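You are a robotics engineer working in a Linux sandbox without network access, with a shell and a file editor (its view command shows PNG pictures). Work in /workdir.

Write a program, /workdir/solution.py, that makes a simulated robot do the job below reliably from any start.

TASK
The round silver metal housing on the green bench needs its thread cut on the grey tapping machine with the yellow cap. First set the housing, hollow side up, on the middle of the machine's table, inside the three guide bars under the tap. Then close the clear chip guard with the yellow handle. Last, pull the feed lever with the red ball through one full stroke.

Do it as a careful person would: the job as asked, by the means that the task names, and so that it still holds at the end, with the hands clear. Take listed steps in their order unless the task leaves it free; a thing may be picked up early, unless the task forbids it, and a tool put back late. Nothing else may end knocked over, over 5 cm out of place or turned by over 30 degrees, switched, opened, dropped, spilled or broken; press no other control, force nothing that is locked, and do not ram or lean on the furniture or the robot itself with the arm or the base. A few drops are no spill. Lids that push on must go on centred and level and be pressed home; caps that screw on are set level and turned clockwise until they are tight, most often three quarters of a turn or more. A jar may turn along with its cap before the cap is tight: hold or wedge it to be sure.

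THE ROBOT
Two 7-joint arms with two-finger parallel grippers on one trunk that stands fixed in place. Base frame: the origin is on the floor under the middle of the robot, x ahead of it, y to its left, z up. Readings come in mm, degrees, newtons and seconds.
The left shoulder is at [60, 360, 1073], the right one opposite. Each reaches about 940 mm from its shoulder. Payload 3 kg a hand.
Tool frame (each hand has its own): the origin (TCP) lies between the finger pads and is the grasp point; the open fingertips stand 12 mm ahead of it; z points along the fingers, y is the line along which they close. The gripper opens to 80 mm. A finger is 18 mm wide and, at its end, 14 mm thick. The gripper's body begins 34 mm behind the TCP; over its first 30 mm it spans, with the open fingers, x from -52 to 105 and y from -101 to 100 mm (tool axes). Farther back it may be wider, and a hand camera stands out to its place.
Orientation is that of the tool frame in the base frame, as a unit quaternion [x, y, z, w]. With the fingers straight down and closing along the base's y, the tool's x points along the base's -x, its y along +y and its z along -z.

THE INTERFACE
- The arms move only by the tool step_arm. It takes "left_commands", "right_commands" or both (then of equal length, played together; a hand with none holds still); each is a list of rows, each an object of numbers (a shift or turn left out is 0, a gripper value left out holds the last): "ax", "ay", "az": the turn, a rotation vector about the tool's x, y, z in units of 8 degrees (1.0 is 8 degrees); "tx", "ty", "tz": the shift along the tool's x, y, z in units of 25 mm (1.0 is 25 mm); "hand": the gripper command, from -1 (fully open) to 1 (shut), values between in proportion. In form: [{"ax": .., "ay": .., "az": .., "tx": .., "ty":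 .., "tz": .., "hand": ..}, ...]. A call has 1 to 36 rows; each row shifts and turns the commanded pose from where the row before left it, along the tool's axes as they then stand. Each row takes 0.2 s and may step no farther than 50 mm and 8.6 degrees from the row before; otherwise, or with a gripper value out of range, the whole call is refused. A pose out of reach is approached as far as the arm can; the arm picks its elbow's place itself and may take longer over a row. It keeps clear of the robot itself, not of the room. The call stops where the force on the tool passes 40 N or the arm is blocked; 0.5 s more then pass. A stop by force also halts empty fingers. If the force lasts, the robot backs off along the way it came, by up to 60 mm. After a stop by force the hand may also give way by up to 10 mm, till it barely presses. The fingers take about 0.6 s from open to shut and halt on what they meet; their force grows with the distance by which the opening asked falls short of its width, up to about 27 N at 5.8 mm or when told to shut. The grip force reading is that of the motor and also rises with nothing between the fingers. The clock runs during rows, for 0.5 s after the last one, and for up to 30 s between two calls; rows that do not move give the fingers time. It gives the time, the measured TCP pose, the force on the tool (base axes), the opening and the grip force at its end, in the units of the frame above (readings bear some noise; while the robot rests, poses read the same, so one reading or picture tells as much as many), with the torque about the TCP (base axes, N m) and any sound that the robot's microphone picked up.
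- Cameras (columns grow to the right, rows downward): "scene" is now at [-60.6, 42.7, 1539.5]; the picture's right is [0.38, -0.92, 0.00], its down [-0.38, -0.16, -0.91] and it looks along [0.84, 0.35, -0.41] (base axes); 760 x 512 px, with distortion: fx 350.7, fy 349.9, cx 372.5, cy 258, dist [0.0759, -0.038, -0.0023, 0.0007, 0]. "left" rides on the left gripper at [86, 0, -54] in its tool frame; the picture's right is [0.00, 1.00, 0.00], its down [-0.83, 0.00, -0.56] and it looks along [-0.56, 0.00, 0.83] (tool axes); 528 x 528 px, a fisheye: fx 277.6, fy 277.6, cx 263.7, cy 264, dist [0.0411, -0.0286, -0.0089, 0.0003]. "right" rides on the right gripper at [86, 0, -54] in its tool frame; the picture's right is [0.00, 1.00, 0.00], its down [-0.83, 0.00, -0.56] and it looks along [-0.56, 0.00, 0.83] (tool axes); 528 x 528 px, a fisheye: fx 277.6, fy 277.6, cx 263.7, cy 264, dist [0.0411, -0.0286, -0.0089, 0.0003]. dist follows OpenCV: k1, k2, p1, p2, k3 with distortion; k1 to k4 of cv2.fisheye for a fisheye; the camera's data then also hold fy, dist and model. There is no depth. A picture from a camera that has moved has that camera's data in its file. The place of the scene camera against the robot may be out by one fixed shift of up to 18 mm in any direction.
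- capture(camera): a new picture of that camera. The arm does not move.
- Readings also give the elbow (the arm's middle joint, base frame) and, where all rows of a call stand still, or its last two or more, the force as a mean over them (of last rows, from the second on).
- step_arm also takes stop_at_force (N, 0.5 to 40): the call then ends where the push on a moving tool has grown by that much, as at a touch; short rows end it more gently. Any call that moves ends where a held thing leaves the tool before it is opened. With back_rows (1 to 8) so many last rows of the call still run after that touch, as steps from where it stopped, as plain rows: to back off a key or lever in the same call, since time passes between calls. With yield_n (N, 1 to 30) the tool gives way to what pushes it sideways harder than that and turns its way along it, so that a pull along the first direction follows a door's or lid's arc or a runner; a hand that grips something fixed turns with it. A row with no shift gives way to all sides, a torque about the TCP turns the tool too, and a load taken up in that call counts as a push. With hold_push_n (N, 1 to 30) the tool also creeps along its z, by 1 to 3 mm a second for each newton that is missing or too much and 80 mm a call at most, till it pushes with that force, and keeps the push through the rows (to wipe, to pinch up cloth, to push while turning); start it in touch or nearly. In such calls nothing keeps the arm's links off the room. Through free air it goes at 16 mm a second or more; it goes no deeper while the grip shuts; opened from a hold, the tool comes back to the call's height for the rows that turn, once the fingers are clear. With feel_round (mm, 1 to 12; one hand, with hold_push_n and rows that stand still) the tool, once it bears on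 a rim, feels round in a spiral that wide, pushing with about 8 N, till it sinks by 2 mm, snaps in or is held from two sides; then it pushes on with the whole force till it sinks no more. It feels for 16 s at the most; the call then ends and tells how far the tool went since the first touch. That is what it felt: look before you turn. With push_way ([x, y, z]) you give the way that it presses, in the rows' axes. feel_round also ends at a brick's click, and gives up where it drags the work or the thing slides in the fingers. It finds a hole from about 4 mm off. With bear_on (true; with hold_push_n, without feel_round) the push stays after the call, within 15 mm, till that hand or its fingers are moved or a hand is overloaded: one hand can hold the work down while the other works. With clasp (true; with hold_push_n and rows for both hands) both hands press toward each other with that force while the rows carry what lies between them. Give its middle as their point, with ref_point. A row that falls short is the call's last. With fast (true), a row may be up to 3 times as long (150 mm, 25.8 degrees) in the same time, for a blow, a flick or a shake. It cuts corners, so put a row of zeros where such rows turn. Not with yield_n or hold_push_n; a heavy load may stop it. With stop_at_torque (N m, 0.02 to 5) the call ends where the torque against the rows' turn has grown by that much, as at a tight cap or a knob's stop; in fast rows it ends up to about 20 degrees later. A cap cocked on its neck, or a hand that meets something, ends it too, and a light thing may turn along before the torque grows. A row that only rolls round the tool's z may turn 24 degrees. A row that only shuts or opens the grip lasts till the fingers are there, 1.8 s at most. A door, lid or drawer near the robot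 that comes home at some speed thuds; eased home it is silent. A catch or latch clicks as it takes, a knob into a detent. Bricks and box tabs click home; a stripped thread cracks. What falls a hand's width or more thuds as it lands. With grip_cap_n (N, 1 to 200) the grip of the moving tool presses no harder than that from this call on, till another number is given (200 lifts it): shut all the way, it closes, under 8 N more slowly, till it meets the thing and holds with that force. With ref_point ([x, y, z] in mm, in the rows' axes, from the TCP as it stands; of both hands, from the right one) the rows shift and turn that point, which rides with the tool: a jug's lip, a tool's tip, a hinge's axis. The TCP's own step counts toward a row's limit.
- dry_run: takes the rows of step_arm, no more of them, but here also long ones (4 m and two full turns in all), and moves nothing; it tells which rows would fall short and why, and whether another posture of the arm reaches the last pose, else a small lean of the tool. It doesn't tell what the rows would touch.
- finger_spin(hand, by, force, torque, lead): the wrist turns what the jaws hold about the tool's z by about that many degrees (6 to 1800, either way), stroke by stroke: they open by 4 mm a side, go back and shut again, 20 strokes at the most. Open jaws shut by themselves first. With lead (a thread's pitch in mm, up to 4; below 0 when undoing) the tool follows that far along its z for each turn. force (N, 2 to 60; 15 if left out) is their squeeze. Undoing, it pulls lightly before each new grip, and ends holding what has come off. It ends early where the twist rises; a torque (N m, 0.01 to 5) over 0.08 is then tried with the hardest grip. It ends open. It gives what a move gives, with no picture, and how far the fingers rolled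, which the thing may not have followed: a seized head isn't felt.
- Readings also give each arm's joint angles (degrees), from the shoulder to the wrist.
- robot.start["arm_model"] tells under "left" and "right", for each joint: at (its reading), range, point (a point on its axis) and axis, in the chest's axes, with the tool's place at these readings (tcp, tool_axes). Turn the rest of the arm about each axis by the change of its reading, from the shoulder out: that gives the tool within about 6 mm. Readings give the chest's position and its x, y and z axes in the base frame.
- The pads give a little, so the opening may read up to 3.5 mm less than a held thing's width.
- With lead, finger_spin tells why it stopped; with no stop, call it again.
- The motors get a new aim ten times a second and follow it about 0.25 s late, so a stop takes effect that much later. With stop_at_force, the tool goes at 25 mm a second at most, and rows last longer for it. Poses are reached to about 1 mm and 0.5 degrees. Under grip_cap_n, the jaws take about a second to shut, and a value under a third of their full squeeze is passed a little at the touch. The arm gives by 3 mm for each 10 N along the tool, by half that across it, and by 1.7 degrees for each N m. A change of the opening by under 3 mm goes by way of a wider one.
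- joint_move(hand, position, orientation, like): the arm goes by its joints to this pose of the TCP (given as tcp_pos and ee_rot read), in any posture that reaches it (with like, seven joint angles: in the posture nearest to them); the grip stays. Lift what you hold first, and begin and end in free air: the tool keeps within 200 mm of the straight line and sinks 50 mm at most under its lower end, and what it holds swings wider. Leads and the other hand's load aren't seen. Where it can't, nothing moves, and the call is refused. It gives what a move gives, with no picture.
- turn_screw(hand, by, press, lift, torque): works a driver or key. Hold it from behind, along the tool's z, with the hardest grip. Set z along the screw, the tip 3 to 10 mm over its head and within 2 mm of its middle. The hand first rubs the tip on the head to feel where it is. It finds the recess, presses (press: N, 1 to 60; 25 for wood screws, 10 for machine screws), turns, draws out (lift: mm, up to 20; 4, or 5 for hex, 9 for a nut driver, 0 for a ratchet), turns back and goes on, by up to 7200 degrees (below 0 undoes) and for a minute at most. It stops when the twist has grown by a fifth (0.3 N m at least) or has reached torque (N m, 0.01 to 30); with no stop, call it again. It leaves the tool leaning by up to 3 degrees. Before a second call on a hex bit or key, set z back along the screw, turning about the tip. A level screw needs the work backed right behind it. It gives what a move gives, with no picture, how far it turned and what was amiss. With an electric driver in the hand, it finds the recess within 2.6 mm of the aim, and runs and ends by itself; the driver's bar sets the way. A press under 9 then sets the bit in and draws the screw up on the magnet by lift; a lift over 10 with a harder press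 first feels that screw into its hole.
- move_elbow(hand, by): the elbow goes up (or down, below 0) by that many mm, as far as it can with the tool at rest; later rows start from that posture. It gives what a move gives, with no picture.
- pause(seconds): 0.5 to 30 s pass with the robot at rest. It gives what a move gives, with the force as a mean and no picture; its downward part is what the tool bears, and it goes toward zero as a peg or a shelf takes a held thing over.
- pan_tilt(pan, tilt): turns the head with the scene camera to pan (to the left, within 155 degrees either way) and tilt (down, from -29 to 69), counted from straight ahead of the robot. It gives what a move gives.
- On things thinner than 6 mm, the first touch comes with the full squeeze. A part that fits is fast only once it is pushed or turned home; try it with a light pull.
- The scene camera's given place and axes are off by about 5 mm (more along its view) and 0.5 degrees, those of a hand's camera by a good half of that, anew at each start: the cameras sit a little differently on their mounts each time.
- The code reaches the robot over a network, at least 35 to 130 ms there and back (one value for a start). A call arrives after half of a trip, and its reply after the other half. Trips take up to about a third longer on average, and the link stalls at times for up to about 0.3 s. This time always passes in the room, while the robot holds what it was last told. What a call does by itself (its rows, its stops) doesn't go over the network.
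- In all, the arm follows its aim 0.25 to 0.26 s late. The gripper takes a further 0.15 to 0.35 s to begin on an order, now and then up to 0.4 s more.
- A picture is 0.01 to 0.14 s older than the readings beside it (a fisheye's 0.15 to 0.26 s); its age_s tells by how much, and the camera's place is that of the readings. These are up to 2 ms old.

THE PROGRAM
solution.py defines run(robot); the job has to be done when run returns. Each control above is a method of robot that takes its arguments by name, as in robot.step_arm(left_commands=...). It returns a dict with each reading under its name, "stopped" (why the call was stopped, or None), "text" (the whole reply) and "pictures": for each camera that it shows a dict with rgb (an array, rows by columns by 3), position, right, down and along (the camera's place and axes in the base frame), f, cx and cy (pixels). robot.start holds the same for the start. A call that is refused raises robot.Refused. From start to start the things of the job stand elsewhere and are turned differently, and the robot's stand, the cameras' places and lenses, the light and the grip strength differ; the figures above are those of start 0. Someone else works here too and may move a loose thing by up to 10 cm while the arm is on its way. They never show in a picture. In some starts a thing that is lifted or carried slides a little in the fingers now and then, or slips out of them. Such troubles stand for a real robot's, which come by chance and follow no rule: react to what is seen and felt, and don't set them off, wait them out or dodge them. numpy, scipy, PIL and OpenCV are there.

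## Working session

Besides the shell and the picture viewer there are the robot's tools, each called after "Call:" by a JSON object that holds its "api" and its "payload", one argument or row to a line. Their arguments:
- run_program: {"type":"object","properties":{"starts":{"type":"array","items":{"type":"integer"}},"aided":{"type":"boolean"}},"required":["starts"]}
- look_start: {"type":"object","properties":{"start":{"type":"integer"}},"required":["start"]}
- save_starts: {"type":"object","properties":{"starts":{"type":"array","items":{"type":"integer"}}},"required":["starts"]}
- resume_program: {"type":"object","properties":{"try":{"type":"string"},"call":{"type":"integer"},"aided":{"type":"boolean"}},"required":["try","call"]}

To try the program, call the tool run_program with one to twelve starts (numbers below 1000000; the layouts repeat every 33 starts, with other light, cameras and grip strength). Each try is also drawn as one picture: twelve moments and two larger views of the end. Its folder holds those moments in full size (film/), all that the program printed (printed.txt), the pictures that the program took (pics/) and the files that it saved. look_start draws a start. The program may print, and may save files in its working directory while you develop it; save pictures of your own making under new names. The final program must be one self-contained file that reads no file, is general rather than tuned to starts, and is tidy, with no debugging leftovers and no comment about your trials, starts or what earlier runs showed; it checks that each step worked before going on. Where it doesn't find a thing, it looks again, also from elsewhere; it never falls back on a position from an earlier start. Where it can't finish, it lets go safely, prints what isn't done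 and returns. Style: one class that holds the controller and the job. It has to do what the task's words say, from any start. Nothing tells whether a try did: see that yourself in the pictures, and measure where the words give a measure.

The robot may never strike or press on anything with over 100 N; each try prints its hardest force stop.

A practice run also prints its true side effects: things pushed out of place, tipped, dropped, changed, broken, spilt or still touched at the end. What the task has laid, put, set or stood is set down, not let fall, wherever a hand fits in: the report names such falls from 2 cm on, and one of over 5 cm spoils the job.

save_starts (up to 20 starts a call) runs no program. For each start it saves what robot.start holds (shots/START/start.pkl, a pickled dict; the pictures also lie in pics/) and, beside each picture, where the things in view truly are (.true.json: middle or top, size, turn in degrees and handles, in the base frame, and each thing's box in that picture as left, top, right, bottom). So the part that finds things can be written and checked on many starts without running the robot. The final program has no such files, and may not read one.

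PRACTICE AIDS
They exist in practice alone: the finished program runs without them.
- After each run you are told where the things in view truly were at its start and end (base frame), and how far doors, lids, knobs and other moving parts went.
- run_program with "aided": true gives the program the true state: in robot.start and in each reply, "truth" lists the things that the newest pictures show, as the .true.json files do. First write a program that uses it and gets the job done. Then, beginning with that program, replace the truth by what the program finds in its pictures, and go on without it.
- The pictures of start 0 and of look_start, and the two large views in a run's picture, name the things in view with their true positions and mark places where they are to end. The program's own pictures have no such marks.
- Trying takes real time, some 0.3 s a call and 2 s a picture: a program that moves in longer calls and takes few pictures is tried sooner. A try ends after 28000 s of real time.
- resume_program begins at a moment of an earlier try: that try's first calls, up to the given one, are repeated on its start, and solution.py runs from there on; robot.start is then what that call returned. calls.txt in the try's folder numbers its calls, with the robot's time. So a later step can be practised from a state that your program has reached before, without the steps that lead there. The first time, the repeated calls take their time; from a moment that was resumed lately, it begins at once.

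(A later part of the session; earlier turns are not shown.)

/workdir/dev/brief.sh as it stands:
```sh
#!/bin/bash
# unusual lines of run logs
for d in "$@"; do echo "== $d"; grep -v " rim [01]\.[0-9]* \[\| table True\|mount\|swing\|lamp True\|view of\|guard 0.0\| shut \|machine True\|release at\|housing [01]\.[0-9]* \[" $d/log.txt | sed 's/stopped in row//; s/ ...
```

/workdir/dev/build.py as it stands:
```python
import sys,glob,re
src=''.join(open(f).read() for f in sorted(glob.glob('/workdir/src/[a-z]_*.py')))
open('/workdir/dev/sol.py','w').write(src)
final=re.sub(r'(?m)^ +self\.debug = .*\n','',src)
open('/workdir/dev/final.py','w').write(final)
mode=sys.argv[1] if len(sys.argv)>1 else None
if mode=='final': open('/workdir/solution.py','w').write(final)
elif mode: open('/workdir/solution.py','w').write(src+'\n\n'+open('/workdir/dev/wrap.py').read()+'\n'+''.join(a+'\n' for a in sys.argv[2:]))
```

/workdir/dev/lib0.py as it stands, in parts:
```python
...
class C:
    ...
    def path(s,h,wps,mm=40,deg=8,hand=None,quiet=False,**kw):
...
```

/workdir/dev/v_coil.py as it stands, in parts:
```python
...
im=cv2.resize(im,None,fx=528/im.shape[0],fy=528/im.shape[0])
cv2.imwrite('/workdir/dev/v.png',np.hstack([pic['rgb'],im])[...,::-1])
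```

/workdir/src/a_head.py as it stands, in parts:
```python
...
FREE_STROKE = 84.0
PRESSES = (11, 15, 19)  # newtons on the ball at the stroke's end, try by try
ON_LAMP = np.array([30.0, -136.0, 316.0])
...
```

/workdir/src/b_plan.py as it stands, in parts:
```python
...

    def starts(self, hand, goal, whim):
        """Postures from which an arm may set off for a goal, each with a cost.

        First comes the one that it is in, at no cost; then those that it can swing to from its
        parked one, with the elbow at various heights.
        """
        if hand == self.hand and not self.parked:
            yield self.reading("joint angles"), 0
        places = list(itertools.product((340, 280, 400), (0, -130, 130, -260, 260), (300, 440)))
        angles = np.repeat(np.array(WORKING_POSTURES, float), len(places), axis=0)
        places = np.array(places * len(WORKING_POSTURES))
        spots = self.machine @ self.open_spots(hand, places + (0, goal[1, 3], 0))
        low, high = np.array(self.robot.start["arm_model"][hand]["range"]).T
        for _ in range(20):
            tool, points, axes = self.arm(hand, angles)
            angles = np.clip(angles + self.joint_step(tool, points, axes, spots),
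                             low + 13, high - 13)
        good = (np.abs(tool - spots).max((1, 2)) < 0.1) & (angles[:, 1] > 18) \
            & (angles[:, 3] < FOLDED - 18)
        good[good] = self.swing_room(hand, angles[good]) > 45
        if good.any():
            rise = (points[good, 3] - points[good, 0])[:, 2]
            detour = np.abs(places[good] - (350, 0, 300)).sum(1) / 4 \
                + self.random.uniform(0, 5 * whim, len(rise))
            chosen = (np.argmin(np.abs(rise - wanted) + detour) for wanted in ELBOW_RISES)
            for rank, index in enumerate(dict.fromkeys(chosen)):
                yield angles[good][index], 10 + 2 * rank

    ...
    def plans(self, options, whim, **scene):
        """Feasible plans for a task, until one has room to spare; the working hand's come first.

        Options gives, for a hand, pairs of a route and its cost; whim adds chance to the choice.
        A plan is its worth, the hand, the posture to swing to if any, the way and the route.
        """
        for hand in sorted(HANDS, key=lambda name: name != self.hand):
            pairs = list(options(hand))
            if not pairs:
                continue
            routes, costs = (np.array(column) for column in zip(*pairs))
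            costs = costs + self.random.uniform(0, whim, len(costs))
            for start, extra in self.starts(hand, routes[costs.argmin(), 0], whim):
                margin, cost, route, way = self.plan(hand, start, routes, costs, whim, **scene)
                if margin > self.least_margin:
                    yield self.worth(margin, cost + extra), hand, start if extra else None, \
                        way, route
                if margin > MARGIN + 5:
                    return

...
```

Call:
{"api": "run_program", "payload": {
  "starts": [40,68,66,72,69,73,74,75,85,81],
  "aided": true
}}

```text
start 40: the program ran to its end; ended at 248 s after 113 calls; force stops 0; side effects: none; picture: runs/020_start40/film.png
truly, at the start (base frame, mm): bare bearing housing middle [588.0, -302.0, 820.0], turned -101.0 degrees; tapping machine table top [925.0, -200.0, 835.0], turned 180.0 degrees; tapping machine chip guard middle [806.0, -200.0, 1083.0], turned to 100.0 degrees (shut 0.0, open 100.0); tapping machine feed lever middle [926.0, -270.0, 1227.0], turned to -0.0 degrees (shut 0.0, open 100.0)
truly, at the end (base frame, mm): bare bearing housing middle [927.0, -200.0, 855.0], turned -138.0 degrees; tapping machine table top [925.0, -200.0, 835.0], turned 180.0 degrees; tapping machine chip guard middle [855.0, -200.0, 1006.0], turned to -0.0 degrees (shut 0.0, open 100.0); tapping machine feed lever middle [926.0, -270.0, 1227.0], turned to -0.0 degrees (shut 0.0, open 100.0)
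truly, parts that move: tapping machine chip guard turns from 0 (shut) to 100 (open) degrees: 100 at the start, -0 to 100 on the way, -0 at the end; tapping machine feed lever turns from 0 (shut) to 100 (open) degrees: -0 at the start, -0 to 89.6 on the way, -0 at the end; tapping machine quill slides from 0 (shut) to 85 (open) mm: -0 at the start, -0 to 75.1 on the way, 0 at the end; tapping machine power switch turns from 0 (shut) to 90 (open) degrees: 90 at the start, 90 to 90 on the way, 90 at the end; tapping machine tap turns from 0 (shut) to 360 (open) degrees: 0 at the start, 0 to 149675 on the way, 149675 at the end; varnish oven temp dial turns from 0 (shut) to 270 (open) degrees: 0 at the start, 0 to 0 on the way, 0 at the end; blow-off cabinet power switch turns from 0 (shut) to 90 (open) degrees: 0 at the start, 0 to 0 on the way, 0 at the end; blow-off cabinet door turns from 0 (shut) to 105 (open) degrees: 0 at the start, 0 to 0 on the way, 0 at the end
The housing is on the table, the guard is shut and the lever was pulled.

start 68: the program ran to its end; ended at 319 s after 141 calls; force stops 0; side effects: none; picture: runs/020_start68/film.png
truly, at the start (base frame, mm): bare bearing housing middle [384.0, -472.0, 820.0], turned 174.0 degrees; tapping machine table top [619.0, -619.0, 835.0], turned 135.0 degrees; tapping machine chip guard middle [535.0, -535.0, 1083.0], turned to 100.0 degrees (shut 0.0, open 100.0); tapping machine feed lever middle [570.0, -669.0, 1227.0], turned to -0.0 degrees (shut 0.0, open 100.0); tapping machine power switch middle [704.0, -473.0, 1107.0], turned to 90.0 degrees (shut 0.0, open 90.0)
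truly, at the end (base frame, mm): bare bearing housing middle [617.0, -621.0, 855.0], turned 68.0 degrees; tapping machine table top [619.0, -619.0, 835.0], turned 135.0 degrees; tapping machine chip guard middle [569.0, -569.0, 1006.0], turned to -0.0 degrees (shut 0.0, open 100.0); tapping machine feed lever middle [570.0, -669.0, 1227.0], turned to -0.0 degrees (shut 0.0, open 100.0); tapping machine power switch middle [704.0, -473.0, 1107.0], turned to 90.0 degrees (shut 0.0, open 90.0)
truly, parts that move: tapping machine chip guard turns from 0 (shut) to 100 (open) degrees: 100 at the start, -0 to 100 on the way, -0 at the end; tapping machine feed lever turns from 0 (shut) to 100 (open) degrees: -0 at the start, -0 to 89.7 on the way, -0 at the end; tapping machine power switch turns from 0 (shut) to 90 (open) degrees: 90 at the start, 90 to 90 on the way, 90 at the end; varnish oven temp dial turns from 0 (shut) to 270 (open) degrees: 0 at the start, 0 to 0 on the way, 0 at the end; tapping machine quill slides from 0 (shut) to 85 (open) mm: -0 at the start, -0 to 75.1 on the way, 0 at the end; tapping machine tap turns from 0 (shut) to 360 (open) degrees: 0 at the start, 0 to 149892 on the way, 149892 at the end; blow-off cabinet power switch turns from 0 (shut) to 90 (open) degrees: 0 at the start, 0 to 0 on the way, 0 at the end
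The housing is on the table, the guard is shut and the lever was pulled.

start 66: the program ran to its end; ended at 276 s after 115 calls; force stops 0; side effects: none; picture: runs/020_start66/film.png
truly, at the start (base frame, mm): bare bearing housing middle [767.0, 63.0, 820.0], turned -4.0 degrees; tapping machine table top [866.0, 442.0, 835.0], turned -135.0 degrees; tapping machine chip guard middle [782.0, 358.0, 1083.0], turned to 100.0 degrees (shut 0.0, open 100.0); tapping machine feed lever middle [916.0, 394.0, 1227.0], turned to -0.0 degrees (shut 0.0, open 100.0)
truly, at the end (base frame, mm): bare bearing housing middle [866.0, 442.0, 855.0], turned 9.0 degrees; tapping machine table top [866.0, 442.0, 835.0], turned -135.0 degrees; tapping machine chip guard middle [817.0, 393.0, 1006.0], turned to -0.0 degrees (shut 0.0, open 100.0); tapping machine feed lever middle [916.0, 394.0, 1227.0], turned to -0.0 degrees (shut 0.0, open 100.0); varnish oven temp dial middle [422.0, 684.0, 1178.0], turned to 0.0 degrees (shut 0.0, open 270.0)
truly, parts that move: tapping machine chip guard turns from 0 (shut) to 100 (open) degrees: 100 at the start, -0 to 100 on the way, -0 at the end; tapping machine feed lever turns from 0 (shut) to 100 (open) degrees: -0 at the start, -0 to 89.7 on the way, -0 at the end; varnish oven temp dial turns from 0 (shut) to 270 (open) degrees: 0 at the start, 0 to 0 on the way, 0 at the end; tapping machine power switch turns from 0 (shut) to 90 (open) degrees: 90 at the start, 90 to 90 on the way, 90 at the end; tapping machine quill slides from 0 (shut) to 85 (open) mm: -0 at the start, -0 to 75.1 on the way, 0 at the end; tapping machine tap turns from 0 (shut) to 360 (open) degrees: 0 at the start, 0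 to 147945 on the way, 147945 at the end; blow-off cabinet power switch turns from 0 (shut) to 90 (open) degrees: 0 at the start, 0 to 0 on the way, 0 at the end
The housing is on the table, the guard is shut and the lever was pulled.

start 72: the program ran to its end; ended at 279 s after 133 calls; force stops 0; side effects: none; picture: runs/020_start72/film.png
truly, at the start (base frame, mm): bare bearing housing middle [630.0, -422.0, 820.0], turned -121.0 degrees; tapping machine table top [937.0, -371.0, 835.0], turned 135.0 degrees; tapping machine chip guard middle [853.0, -287.0, 1083.0], turned to 100.0 degrees (shut 0.0, open 100.0); tapping machine feed lever middle [889.0, -421.0, 1227.0], turned to -0.0 degrees (shut 0.0, open 100.0); blow-off cabinet power switch middle [493.0, -642.0, 1138.0], turned to 0.0 degrees (shut 0.0, open 90.0)
truly, at the end (base frame, mm): bare bearing housing middle [937.0, -371.0, 855.0], turned -85.0 degrees; tapping machine table top [937.0, -371.0, 835.0], turned 135.0 degrees; tapping machine chip guard middle [887.0, -322.0, 1006.0], turned to -0.0 degrees (shut 0.0, open 100.0); tapping machine feed lever middle [889.0, -421.0, 1227.0], turned to -0.0 degrees (shut 0.0, open 100.0); blow-off cabinet power switch middle [493.0, -642.0, 1138.0], turned to 0.0 degrees (shut 0.0, open 90.0); blow-off cabinet blow button middle [362.0, -779.0, 1138.0], slid to -0.0 (shut 0.0, open 5.0)
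truly, parts that move: tapping machine chip guard turns from 0 (shut) to 100 (open) degrees: 100 at the start, -0 to 100 on the way, -0 at the end; tapping machine feed lever turns from 0 (shut) to 100 (open) degrees: -0 at the start, -0 to 89.6 on the way, -0 at the end; blow-off cabinet power switch turns from 0 (shut) to 90 (open) degrees: 0 at the start, 0 to 0 on the way, 0 at the end; blow-off cabinet blow button slides from 0 (shut) to 5 (open) mm: -0 at the start, -0 to -0 on the way, -0 at the end; tapping machine quill slides from 0 (shut) to 85 (open) mm: -0 at the start, -0 to 75.1 on the way, 0 at the end; tapping machine tap turns from 0 (shut) to 360 (open) degrees: 0 at the start, 0 to 145383 on the way, 145383 at the end; tapping machine power switch turns from 0 (shut) to 90 (open) degrees: 90 at the start, 90 to 90 on the way, 90 at the end; blow-off cabinet door turns from 0 (shut) to 105 (open) degrees: 0 at the start, 0 to 0 on the way, 0 at the end
The housing is on the table, the guard is shut and the lever was pulled.

start 69: the program ran to its end; ended at 247 s after 117 calls; force stops 0; side effects: none; picture: runs/020_start69/film.png
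truly, at the start (base frame, mm): bare bearing housing middle [721.0, -58.0, 820.0], turned -179.0 degrees; tapping machine table top [925.0, 50.0, 835.0], turned 180.0 degrees; tapping machine chip guard middle [806.0, 50.0, 1083.0], turned to 100.0 degrees (shut 0.0, open 100.0); tapping machine feed lever middle [926.0, -20.0, 1227.0], turned to -0.0 degrees (shut 0.0, open 100.0)
truly, at the end (base frame, mm): bare bearing housing middle [924.0, 49.0, 855.0], turned -169.0 degrees; tapping machine table top [925.0, 50.0, 835.0], turned 180.0 degrees; tapping machine chip guard middle [855.0, 50.0, 1006.0], turned to -0.0 degrees (shut 0.0, open 100.0); tapping machine feed lever middle [926.0, -20.0, 1227.0], turned to -0.0 degrees (shut 0.0, open 100.0)
truly, parts that move: tapping machine chip guard turns from 0 (shut) to 100 (open) degrees: 100 at the start, -0 to 100 on the way, -0 at the end; tapping machine feed lever turns from 0 (shut) to 100 (open) degrees: -0 at the start, -0 to 89.7 on the way, -0 at the end; tapping machine power switch turns from 0 (shut) to 90 (open) degrees: 90 at the start, 90 to 90 on the way, 90 at the end; tapping machine quill slides from 0 (shut) to 85 (open) mm: -0 at the start, -0 to 75.1 on the way, 0 at the end; tapping machine tap turns from 0 (shut) to 360 (open) degrees: 0 at the start, 0 to 181409 on the way, 181409 at the end; blow-off cabinet power switch turns from 0 (shut) to 90 (open) degrees: 0 at the start, 0 to 0 on the way, 0 at the end; varnish oven temp dial turns from 0 (shut) to 270 (open) degrees: 0 at the start, 0 to 0 on the way, 0 at the end
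The housing is on the table, the guard is shut and the lever was pulled.

start 73: the program ran to its end; ended at 234 s after 115 calls; force stops 0; side effects: none; picture: runs/020_start73/film.png
truly, at the start (base frame, mm): bare bearing housing middle [588.0, -302.0, 820.0], turned -101.0 degrees; tapping machine table top [925.0, -200.0, 835.0], turned 180.0 degrees; tapping machine chip guard middle [806.0, -200.0, 1083.0], turned to 100.0 degrees (shut 0.0, open 100.0); tapping machine feed lever middle [926.0, -270.0, 1227.0], turned to -0.0 degrees (shut 0.0, open 100.0)
truly, at the end (base frame, mm): bare bearing housing middle [926.0, -200.0, 855.0], turned -136.0 degrees; tapping machine table top [925.0, -200.0, 835.0], turned 180.0 degrees; tapping machine chip guard middle [855.0, -200.0, 1006.0], turned to -0.0 degrees (shut 0.0, open 100.0); tapping machine feed lever middle [926.0, -270.0, 1227.0], turned to -0.0 degrees (shut 0.0, open 100.0)
truly, parts that move: tapping machine chip guard turns from 0 (shut) to 100 (open) degrees: 100 at the start, -0 to 100 on the way, -0 at the end; tapping machine feed lever turns from 0 (shut) to 100 (open) degrees: -0 at the start, -0 to 89.7 on the way, -0 at the end; tapping machine quill slides from 0 (shut) to 85 (open) mm: -0 at the start, -0 to 75.2 on the way, 0 at the end; tapping machine power switch turns from 0 (shut) to 90 (open) degrees: 90 at the start, 90 to 90 on the way, 90 at the end; tapping machine tap turns from 0 (shut) to 360 (open) degrees: 0 at the start, 0 to 144942 on the way, 144942 at the end; varnish oven temp dial turns from 0 (shut) to 270 (open) degrees: 0 at the start, 0 to 0 on the way, 0 at the end; blow-off cabinet power switch turns from 0 (shut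) to 90 (open) degrees: 0 at the start, 0 to 0 on the way, 0 at the end; blow-off cabinet door turns from 0 (shut) to 105 (open) degrees: 0 at the start, 0 to 0 on the way, 0 at the end
The housing is on the table, the guard is shut and the lever was pulled.

start 74: the program ran to its end; ended at 307 s after 159 calls; force stops 0; side effects: none; picture: runs/020_start74/film.png
truly, at the start (base frame, mm): bare bearing housing middle [612.0, -522.0, 820.0], turned 100.0 degrees; tapping machine table top [925.0, -300.0, 835.0], turned -180.0 degrees; tapping machine chip guard middle [806.0, -300.0, 1083.0], turned to 100.0 degrees (shut 0.0, open 100.0); tapping machine feed lever middle [926.0, -370.0, 1227.0], turned to -0.0 degrees (shut 0.0, open 100.0)
truly, at the end (base frame, mm): bare bearing housing middle [926.0, -299.0, 855.0], turned 91.0 degrees; tapping machine table top [925.0, -300.0, 835.0], turned -180.0 degrees; tapping machine chip guard middle [855.0, -300.0, 1006.0], turned to -0.0 degrees (shut 0.0, open 100.0); tapping machine feed lever middle [926.0, -370.0, 1227.0], turned to -0.0 degrees (shut 0.0, open 100.0)
truly, parts that move: tapping machine chip guard turns from 0 (shut) to 100 (open) degrees: 100 at the start, -0 to 100 on the way, -0 at the end; tapping machine feed lever turns from 0 (shut) to 100 (open) degrees: -0 at the start, -0 to 89.7 on the way, -0 at the end; tapping machine power switch turns from 0 (shut) to 90 (open) degrees: 90 at the start, 90 to 90 on the way, 90 at the end; tapping machine quill slides from 0 (shut) to 85 (open) mm: -0 at the start, -0 to 75.1 on the way, 0 at the end; tapping machine tap turns from 0 (shut) to 360 (open) degrees: 0 at the start, 0 to 145412 on the way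, 145412 at the end; varnish oven temp dial turns from 0 (shut) to 270 (open) degrees: 0 at the start, 0 to 0 on the way, 0 at the end; blow-off cabinet power switch turns from 0 (shut) to 90 (open) degrees: 0 at the start, 0 to 0 on the way, 0 at the end; blow-off cabinet door turns from 0 (shut) to 105 (open) degrees: 0 at the start, 0 to 0 on the way, 0 at the end
The housing is on the table, the guard is shut and the lever was pulled.

start 75: the program ran to its end; ended at 232 s after 111 calls; force stops 0; side effects: none; picture: runs/020_start75/film.png
truly, at the start (base frame, mm): bare bearing housing middle [674.0, -287.0, 820.0], turned 91.0 degrees; tapping machine table top [875.0, -50.0, 835.0], turned 180.0 degrees; tapping machine chip guard middle [756.0, -50.0, 1083.0], turned to 100.0 degrees (shut 0.0, open 100.0); tapping machine feed lever middle [876.0, -120.0, 1227.0], turned to -0.0 degrees (shut 0.0, open 100.0)
truly, at the end (base frame, mm): bare bearing housing middle [875.0, -50.0, 855.0], turned 113.0 degrees; tapping machine table top [875.0, -50.0, 835.0], turned 180.0 degrees; tapping machine chip guard middle [805.0, -50.0, 1006.0], turned to -0.0 degrees (shut 0.0, open 100.0); tapping machine feed lever middle [876.0, -120.0, 1227.0], turned to -0.0 degrees (shut 0.0, open 100.0); varnish oven temp dial middle [732.0, 435.0, 1178.0], turned to 0.0 degrees (shut 0.0, open 270.0)
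truly, parts that move: tapping machine chip guard turns from 0 (shut) to 100 (open) degrees: 100 at the start, -0 to 100 on the way, -0 at the end; tapping machine feed lever turns from 0 (shut) to 100 (open) degrees: -0 at the start, -0 to 89.7 on the way, -0 at the end; varnish oven temp dial turns from 0 (shut) to 270 (open) degrees: 0 at the start, 0 to 0 on the way, 0 at the end; tapping machine quill slides from 0 (shut) to 85 (open) mm: -0 at the start, -0 to 75.1 on the way, 0 at the end; tapping machine power switch turns from 0 (shut) to 90 (open) degrees: 90 at the start, 90 to 90 on the way, 90 at the end; tapping machine tap turns from 0 (shut) to 360 (open) degrees: 0 at the start, 0 to 144780 on the way, 144780 at the end; blow-off cabinet power switch turns from 0 (shut) to 90 (open) degrees: 0 at the start, 0 to 0 on the way, 0 at the end; blow-off cabinet door turns from 0 (shut) to 105 (open) degrees: 0 at the start, 0 to 0 on the way, 0 at the end
The housing is on the table, the guard is shut and the lever was pulled.

start 85: the program ran to its end; ended at 239 s after 115 calls; force stops 0; side effects: none; picture: runs/020_start85/film.png
truly, at the start (base frame, mm): bare bearing housing middle [668.0, 123.0, 820.0], turned -176.0 degrees; tapping machine table top [925.0, 100.0, 835.0], turned -180.0 degrees; tapping machine chip guard middle [806.0, 100.0, 1083.0], turned to 100.0 degrees (shut 0.0, open 100.0); tapping machine feed lever middle [926.0, 30.0, 1227.0], turned to -0.0 degrees (shut 0.0, open 100.0)
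truly, at the end (base frame, mm): bare bearing housing middle [926.0, 100.0, 855.0], turned -125.0 degrees; tapping machine chip guard middle [855.0, 100.0, 1006.0], turned to -0.0 degrees (shut 0.0, open 100.0); tapping machine feed lever middle [926.0, 30.0, 1227.0], turned to -0.0 degrees (shut 0.0, open 100.0)
truly, parts that move: tapping machine chip guard turns from 0 (shut) to 100 (open) degrees: 100 at the start, -0 to 100 on the way, -0 at the end; tapping machine feed lever turns from 0 (shut) to 100 (open) degrees: -0 at the start, -0 to 89.7 on the way, -0 at the end; tapping machine power switch turns from 0 (shut) to 90 (open) degrees: 90 at the start, 90 to 90 on the way, 90 at the end; tapping machine quill slides from 0 (shut) to 85 (open) mm: -0 at the start, -0 to 75.1 on the way, 0 at the end; tapping machine tap turns from 0 (shut) to 360 (open) degrees: 0 at the start, 0 to 155765 on the way, 155765 at the end; blow-off cabinet power switch turns from 0 (shut) to 90 (open) degrees: 0 at the start, 0 to 0 on the way, 0 at the end; varnish oven temp dial turns from 0 (shut) to 270 (open) degrees: 0 at the start, 0 to 0 on the way, 0 at the end
The housing is on the table, the guard is shut and the lever was pulled.

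start 81: the program ran to its end; ended at 247 s after 120 calls; force stops 0; side effects: none; picture: runs/020_start81/film.png
truly, at the start (base frame, mm): bare bearing housing middle [672.0, -394.0, 820.0], turned 112.0 degrees; tapping machine table top [875.0, -150.0, 835.0], turned -180.0 degrees; tapping machine chip guard middle [756.0, -150.0, 1083.0], turned to 100.0 degrees (shut 0.0, open 100.0); tapping machine feed lever middle [876.0, -220.0, 1227.0], turned to -0.0 degrees (shut 0.0, open 100.0)
truly, at the end (base frame, mm): bare bearing housing middle [875.0, -150.0, 855.0], turned 127.0 degrees; tapping machine table top [875.0, -150.0, 835.0], turned -180.0 degrees; tapping machine chip guard middle [805.0, -150.0, 1006.0], turned to -0.0 degrees (shut 0.0, open 100.0); tapping machine feed lever middle [876.0, -220.0, 1227.0], turned to -0.0 degrees (shut 0.0, open 100.0); varnish oven temp dial middle [732.0, 335.0, 1178.0], turned to 0.0 degrees (shut 0.0, open 270.0)
truly, parts that move: tapping machine chip guard turns from 0 (shut) to 100 (open) degrees: 100 at the start, -0 to 100 on the way, -0 at the end; tapping machine feed lever turns from 0 (shut) to 100 (open) degrees: -0 at the start, -0 to 89.6 on the way, -0 at the end; varnish oven temp dial turns from 0 (shut) to 270 (open) degrees: 0 at the start, 0 to 0 on the way, 0 at the end; tapping machine quill slides from 0 (shut) to 85 (open) mm: -0 at the start, -0 to 75.1 on the way, 0 at the end; tapping machine power switch turns from 0 (shut) to 90 (open) degrees: 90 at the start, 90 to 90 on the way, 90 at the end; tapping machine tap turns from 0 (shut) to 360 (open) degrees: 0 at the start, 0 to 140242 on the way, 140242 at the end; blow-off cabinet power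 switch turns from 0 (shut) to 90 (open) degrees: 0 at the start, 0 to 0 on the way, 0 at the end; blow-off cabinet door turns from 0 (shut) to 105 (open) degrees: 0 at the start, 0 to 0 on the way, 0 at the end
The housing is on the table, the guard is shut and the lever was pulled.
```

```bash
cd /workdir && bash dev/brief.sh runs/020_* | grep -v "stroke True\|BEGIN the guard\|BEGIN the lever [a-z]* [lr][0-9]\|STOP.*\[10[5-9]\..*15[789]\.\|guard [0-3]\.0\|STOP.*, *3[56]\.[0-9]*\])" | cut -c1-125; grep -h "housing .* coils" runs/020_*/log.txt | sed 's/.*coils//' | awk '{print NF}' | sort | uniq -c; grep -n "swing" runs/020_start68/log.txt | cut -c1-100; grep "rim\|housing" runs/020_start68/log.txt | tail -4 | cut -c1-150
```

```text
== runs/020_start40
 13 BEGIN the housing right r8/21 hd 6>-12 tilt 41 dq 1 t 41.4
 40 BEGIN the housing on the table right r6/3 r3/3 r3/3 r6/7 r6/9 lX lX lX hd 10>10 tilt 56 dq 0 t 103.0
113 END t 247.9 cpu 39
== runs/020_start66
 16 BEGIN the housing left lX lX l7/16 l7/16 rX rX rX rX hd 2>6 tilt 41 dq 1 t 76.7
 43 BEGIN the housing on the table left l25/8 hd -0>-0 tilt 68 dq 1 t 133.7
115 END t 275.5 cpu 59
== runs/020_start68
 12   move failed [309.5 -42.3  84.3] goal [223.1  84.9  58. ] [-124.    38.6  109.5  163.7  -71.5   36.1 -124. ]
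 14 BEGIN the housing right r9/56 r9/50 hd 82>52 tilt 15 dq 5 t 75.7
 34   STOP  12  F (([144.3,  68.4,   1. ]), ([ 0.5,  0.4, -3. ]))
 41 BEGIN the housing right r4/12 r9/11 hd 52>20 tilt 41 dq 3 t 122.3
 68 BEGIN the housing on the table right r21/9 hd -20>-20 tilt 62 dq 0 t 172.1
 94    heard: thud
141 END t 318.5 cpu 107
== runs/020_start69
 13 BEGIN the housing left l9/12 hd 10>25 tilt 41 dq 0 t 37.1
 40 BEGIN the housing on the table left l18/0 hd -0>-0 tilt 56 dq 1 t 83.9
 44   STOP  13  F (([125.5,   1.2,  25.4]), ([ 1.1, -0.3,  0.4]))
 67    heard: thud
 76 BEGIN the lever right lX lX lX lX r10/9 hd -0>-0 tilt 95 dq 6 t 174.8
117 END t 247.0 cpu 49
== runs/020_start72
 13 BEGIN the housing right r3/15 rX r9/15 hd -3>-1 tilt 41 dq 1 t 44.1
 36 BEGIN the housing right r5/11 r5/12 r9/11 hd 8>22 tilt 41 dq 1 t 95.0
 56   STOP  13  F (([ 93.1, -47.6,  37.2]), ([ 0.3, -0.7, -2. ]))
 63 BEGIN the housing on the table right r13/0 hd -0>-0 tilt 56 dq 1 t 141.7
 86    heard: thud
133 END t 279.2 cpu 50
== runs/020_start73
 13 BEGIN the housing right r8/19 hd 6>-12 tilt 41 dq 1 t 37.9
 40 BEGIN the housing on the table right r9/3 hd 10>10 tilt 56 dq 0 t 90.5
115 END t 233.8 cpu 32
== runs/020_start74
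 13 BEGIN the housing right r9/16 hd -16>-19 tilt 41 dq 1 t 40.5
 26   STOP  6  F (([290.8, 230.2,  15.4]), ([-1.1,  0. , -0.3]))
 28   STOP  2  F (([290.9, 230.5,  15.6]), ([ 0. ,  0.1, -2.3]))
 35 BEGIN the housing right r9/15 hd -12>-19 tilt 41 dq 1 t 76.2
 48   STOP  10  F (([217.3, 155.7,  14.8]), ([ 0.1, -1.9,  2.5]))
 50   STOP  2  F (([217.3, 155.9,  14.7]), ([-0.6, -0.1,  0.3]))
 57 BEGIN the housing right r9/12 hd -18>-19 tilt 41 dq 1 t 113.1
 84 BEGIN the housing on the table right r19/3 hd 10>10 tilt 56 dq 0 t 161.4
159 END t 306.6 cpu 43
== runs/020_start75
 13 BEGIN the housing right r12/12 hd 49>66 tilt 41 dq 0 t 38.1
 21   STOP  5  F (([239. , 204.2,   0.1]), ([-1.1, -0.2,  0.2]))
 41 BEGIN the housing on the table right r9/0 hd -0>-0 tilt 56 dq 2 t 93.0
 64   STOP  16  F (([108.8,   0.4, 156.8]), ([-0.1, -0.8,  0.2]))
 64    heard: thud
111 END t 231.8 cpu 30
== runs/020_start81
 13 BEGIN the housing right r6/12 r7/15 hd 53>60 tilt 41 dq 0 t 43.0
 15   p04 rim 0.09 None trueH [125. 293.   5.] lug 22 tilt 0 tcp [265.1 245.2  44.3] w 24.0
 20 BEGIN the housing right r9/17 hd 35>15 tilt 41 dq 1 t 54.5
 47 BEGIN the housing on the table right r18/0 hd -0>-0 tilt 56 dq 4 t 107.7
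120 END t 246.8 cpu 39
== runs/020_start85
 13 BEGIN the housing left l9/9 hd -64>-62 tilt 41 dq 1 t 36.9
 40 BEGIN the housing on the table left l21/0 hd -0>-0 tilt 56 dq 1 t 87.4
115 END t 239.4 cpu 34
      6 4
     29 5
2:  1 swing left [-36.7 -15.    7.7   2.8  14.7 -12.1 -23.3] 7.3
4:  2 swing right [-36.8 -14.9   7.8   2.9  14.7 -12.1 -23.3] 14.2
7:  5 swing right [-1.1 -2.   0.  -0.   1.3 -1.8 -0.3] 20.1
53:141 swing right [-3.9 -1.6  0.3  0.5  1.6 -1.8 -2.5] 318.5
 80   p19 rim 1.17 [ 8.7  2.2 40. ] lean 0.0 err [-0.3 -0.5 -0. ] tilt 0 tcp [ 66.2 -28.8  27. ] w 44.0
 83   p20 rim 1.24 [ 3.   2.5 40. ] lean 0.0 err [-0.3 -0.2 -0. ] tilt 0 tcp [ 60.5 -31.3  26.3] w 44.0
 86   p21 rim 1.24 [ 0.8  2.4 40. ] lean 0.0 err [ 0.2 -0.2 -0. ] tilt 0 tcp [ 57.7 -32.9  26.7] w 44.0
 89   p22 housing 1.13 [ 0.2  2.6 40. ] lean 0.0 err [ 0.1 -0.3 -0. ] tilt 0 lugs 22.0 24 coils [ 176 -260   48 -260]
```

```bash
cd /workdir && sed -i 's/def starts(self/def departures(self/; s/self\.starts(/self.departures(/' src/b_plan.py && sed -i "s/at the stroke's end, try by try/at the end of each stroke in turn/" src/a_head.py && python3 dev/build.py final && python3 -m py_compile solution.py && wc -l solution.py && grep -n "debug\|open(\|truth\|pickle" solution.py; grep -n "#" solution.py | cut -c1-130 | grep -v -- "-----"; awk 'length>100' solution.py
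```

```text
1317 solution.py
14:PARKED_POSTURE = (-100.0, 57.0, 148.0, 102.0, -33.0, 128.0, -139.0)  # high, beside the trunk
17:ELBOW_RISES = (100, 200, 290, 10)  # heights of the elbow over the shoulder, the best first
18:STRETCHED = 33.0  # the elbow's angle with the arm all but straight
19:FOLDED = 167.0  # and with the wrist about to meet the shoulder
20:BENT_BACK = -10.0  # the wrist's angle from which the hand is hard to get away again
21:MARGIN = 2.0  # the room to ask for beyond the balls that cover the arm
22:STIFFNESS = 7.0  # of the arm, in newtons for each mm
24:# The bench and the machine.
30:HANDLE = np.array([31.7, 0.0, -84.8])  # the handle's bar, from the hinge of the shut guard
31:HANDLE_END = 36.0  # from the bar's middle
33:BALL = np.array([54.9, 0.0, 204.7])  # from the pivot, with the lever at rest
35:STROKE = np.linspace(0, 96, 17)  # the tap meets the housing a little short of the end
37:PRESSES = (11, 15, 19)  # newtons on the ball at the end of each stroke in turn
41:# Upright blocks: x from, x to, y from, y to, z from, z to, radius of the upright edges.
46:    (-4, 4, -4, 4, 95, 130, 4),  # tap
47:    (-21, 21, -21, 21, 128, 240, 21),  # chuck and quill
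48:    (-220, 52, -57, 57, 235, 365, 15),  # head
49:    (-125, 60, -60, 60, 362, 416, 40),  # cap
50:    (-220, -120, -50, 50, 0, 540, 50),  # column and motor
51:    (-60, 50, -268, -57, 236, 362, 0),  # control box
52:    (-450, 190, -1000, -378, BENCH, 420, 0),  # oven
53:    (-450, 172, 405, 850, BENCH, 400, 0),  # blow-off cabinet
55:GUARD = (  # from the hinge of the shut guard
59:# Patches by which the machine is known from afar: colour, weight, and two corners.
61:    ("yellow", 2, (-105, -42, 415), (40, 42, 415)),  # cap
64:    ("red", 1, (23, 62, 475), (23, 78, 491)),  # ball
65:    ("red", 1, (30, -258, 349), (30, -70, 349)),  # control box
67:    ("green", -2, (-40, -100, 0), (95, 100, 0)),  # table
69:    ("green", 1, (122, -90, BENCH), (122, 90, BENCH)),  # the bench round it
73:CELL = 4  # of a plan view of the bench
77:# The housing. Its place is the middle of its rim.
80:# Its edges: radius, height and number of points.
83:WALL_RADIUS = 49.5  # where the fingers close on the wall
85:GRIP_DEPTH = 5.0  # of the TCP under the rim
89:PUSH_REACH = 62.0  # from the TCP to the middle of the housing that it pushes
93:# The hand's camera in the tool frame.
96:# The outline of a fully open finger as that camera sees it: y and z on the tool's plane x = 9.
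100:# Balls that cover the hand and wrist: x, y, z in the tool frame, and radius.
106:# Balls that cover the forearm: up from the wrist, along the wrist's axis, and radius.
552:            shown = (angle < 1.03) & (y < 0.8)  # the hand's body hides what lies lower
```

Call:
{"api": "run_program", "payload": {
  "starts": [100,110,115]
}}

```text
start 100: the program ran to its end; ended at 249 s after 120 calls; force stops 0; side effects: none; picture: runs/021_start100/film.png
truly, at the start (base frame, mm): bare bearing housing middle [617.0, -21.0, 820.0], turned -45.0 degrees; tapping machine table top [875.0, 150.0, 835.0], turned -180.0 degrees; tapping machine chip guard middle [756.0, 150.0, 1083.0], turned to 100.0 degrees (shut 0.0, open 100.0); tapping machine feed lever middle [876.0, 80.0, 1227.0], turned to -0.0 degrees (shut 0.0, open 100.0)
truly, at the end (base frame, mm): bare bearing housing middle [875.0, 149.0, 855.0], turned -82.0 degrees; tapping machine chip guard middle [805.0, 150.0, 1006.0], turned to -0.0 degrees (shut 0.0, open 100.0); tapping machine feed lever middle [876.0, 80.0, 1227.0], turned to -0.0 degrees (shut 0.0, open 100.0)
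truly, parts that move: tapping machine chip guard turns from 0 (shut) to 100 (open) degrees: 100 at the start, -0 to 100 on the way, -0 at the end; tapping machine feed lever turns from 0 (shut) to 100 (open) degrees: -0 at the start, -0 to 89.6 on the way, -0 at the end; tapping machine power switch turns from 0 (shut) to 90 (open) degrees: 90 at the start, 90 to 90 on the way, 90 at the end; tapping machine quill slides from 0 (shut) to 85 (open) mm: -0 at the start, -0 to 75.1 on the way, 0 at the end; tapping machine tap turns from 0 (shut) to 360 (open) degrees: 0 at the start, 0 to 146172 on the way, 146172 at the end; blow-off cabinet power switch turns from 0 (shut) to 90 (open) degrees: 0 at the start, 0 to 0 on the way, 0 at the end; blow-off cabinet door turns from 0 (shut) to 105 (open) degrees: 0 at the start, 0 to 0 on the way, 0 at the end; varnish oven temp dial turns from 0 (shut) to 270 (open) degrees: 0 at the start, 0 to 0 on the way, 0 at the end
The housing is on the table, the guard is shut and the lever was pulled.

start 110: the program ran to its end; ended at 241 s after 113 calls; force stops 0; side effects: none; picture: runs/021_start110/film.png
truly, at the start (base frame, mm): bare bearing housing middle [607.0, 97.0, 820.0], turned -4.0 degrees; tapping machine table top [925.0, 400.0, 835.0], turned 180.0 degrees; tapping machine chip guard middle [807.0, 400.0, 1083.0], turned to 100.0 degrees (shut 0.0, open 100.0); tapping machine feed lever middle [926.0, 330.0, 1227.0], turned to -0.0 degrees (shut 0.0, open 100.0)
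truly, at the end (base frame, mm): bare bearing housing middle [927.0, 400.0, 855.0], turned -10.0 degrees; tapping machine chip guard middle [855.0, 400.0, 1006.0], turned to -0.0 degrees (shut 0.0, open 100.0); tapping machine feed lever middle [926.0, 330.0, 1227.0], turned to -0.0 degrees (shut 0.0, open 100.0)
truly, parts that move: tapping machine chip guard turns from 0 (shut) to 100 (open) degrees: 100 at the start, -0 to 100 on the way, -0 at the end; tapping machine feed lever turns from 0 (shut) to 100 (open) degrees: -0 at the start, -0 to 89.6 on the way, -0 at the end; tapping machine power switch turns from 0 (shut) to 90 (open) degrees: 90 at the start, 90 to 90 on the way, 90 at the end; tapping machine quill slides from 0 (shut) to 85 (open) mm: -0 at the start, -0 to 75.1 on the way, 0 at the end; tapping machine tap turns from 0 (shut) to 360 (open) degrees: 0 at the start, 0 to 147010 on the way, 147010 at the end; blow-off cabinet power switch turns from 0 (shut) to 90 (open) degrees: 0 at the start, 0 to 0 on the way, 0 at the end; blow-off cabinet door turns from 0 (shut) to 105 (open) degrees: 0 at the start, 0 to 0 on the way, 0 at the end
The housing is on the table, the guard is shut and the lever was pulled.

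start 115: the program ran to its end; ended at 400 s after 211 calls; force stops 0; side effects: none; picture: runs/021_start115/film.png
truly, at the start (base frame, mm): bare bearing housing middle [687.0, -309.0, 820.0], turned 177.0 degrees; tapping machine table top [925.0, -100.0, 835.0], turned -180.0 degrees; tapping machine chip guard middle [806.0, -100.0, 1083.0], turned to 100.0 degrees (shut 0.0, open 100.0); tapping machine feed lever middle [926.0, -170.0, 1227.0], turned to -0.0 degrees (shut 0.0, open 100.0)
truly, at the end (base frame, mm): bare bearing housing middle [925.0, -100.0, 855.0], turned 172.0 degrees; tapping machine table top [925.0, -100.0, 835.0], turned -180.0 degrees; tapping machine chip guard middle [855.0, -100.0, 1006.0], turned to -0.0 degrees (shut 0.0, open 100.0); tapping machine feed lever middle [926.0, -170.0, 1227.0], turned to -0.0 degrees (shut 0.0, open 100.0)
truly, parts that move: tapping machine chip guard turns from 0 (shut) to 100 (open) degrees: 100 at the start, -0 to 100 on the way, -0 at the end; tapping machine feed lever turns from 0 (shut) to 100 (open) degrees: -0 at the start, -0 to 89.6 on the way, -0 at the end; tapping machine quill slides from 0 (shut) to 85 (open) mm: -0 at the start, -0 to 75.1 on the way, 0 at the end; tapping machine power switch turns from 0 (shut) to 90 (open) degrees: 90 at the start, 90 to 90 on the way, 90 at the end; tapping machine tap turns from 0 (shut) to 360 (open) degrees: 0 at the start, 0 to 145284 on the way, 145284 at the end; blow-off cabinet power switch turns from 0 (shut) to 90 (open) degrees: 0 at the start, 0 to 0 on the way, 0 at the end; blow-off cabinet door turns from 0 (shut) to 105 (open) degrees: 0 at the start, 0 to 0 on the way, 0 at the end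; varnish oven temp dial turns from 0 (shut) to 270 (open) degrees: 0 at the start, 0 to 0 on the way, 0 at the end
The housing is on the table, the guard is shut and the lever was pulled.
```

```bash
cd /workdir && head -5 runs/021_start115/calls.txt | cut -c1-200; grep -n "stop" runs/021_start115/calls.txt | cut -c1-170 | head -30; ls runs/021_start115/pics | wc -l
```

```text
1 6.8 s joint_move
2 12.8 s joint_move
3 13.9 s pause
4 14.0 s capture
5 18.9 s joint_move
82
```

View /workdir/runs/021_start115/film.png

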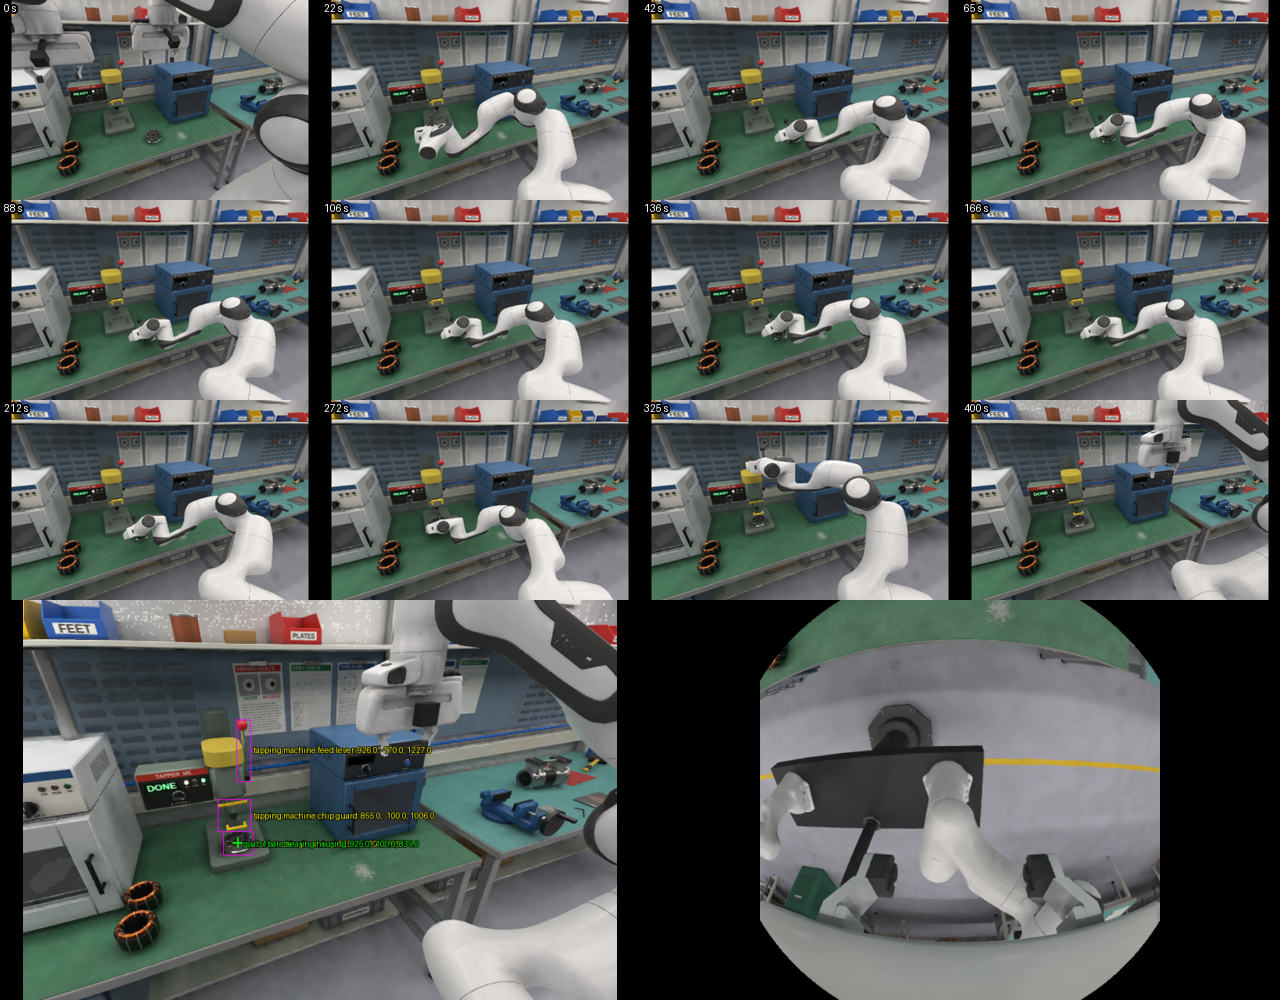

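```bash
cd /workdir && ls runs/021_start115/ runs/021_start115/pics | head -12 | tr '\n' ' '; cat > dev/sheet.py <<'E'
import sys,glob,cv2,numpy as np,os
d=sys.argv[1];a,b=int(sys.argv[2]),int(sys.argv[3])
fs=sorted(glob.glob(d+'/pics/*.png'))[a:b]
ims=[]
for f in fs:
    im=cv2.imread(f)
    if im.shape[0]==528: im=im[120:470,89:439]
    im=cv2.resize(im,(200,200));cv2.putText(im,os.path.basename(f)[:-4],(2,14),0,.45,(0,255,255),1);ims.append(im)
while len(ims)%7: ims.append(ims[0]*0)
cv2.imwrite('/workdir/dev/v.png',np.vstack([np.hstack(ims[i:i+7]) for i in range(0,len(ims),7)]))
E
python3 dev/sheet.py runs/021_start115 4 32
```

```text
runs/021_start115/: calls.txt film film.png pics printed.txt solution.py  runs/021_start115/pics: 000_left.json 000_left.png 000_right.json 
```

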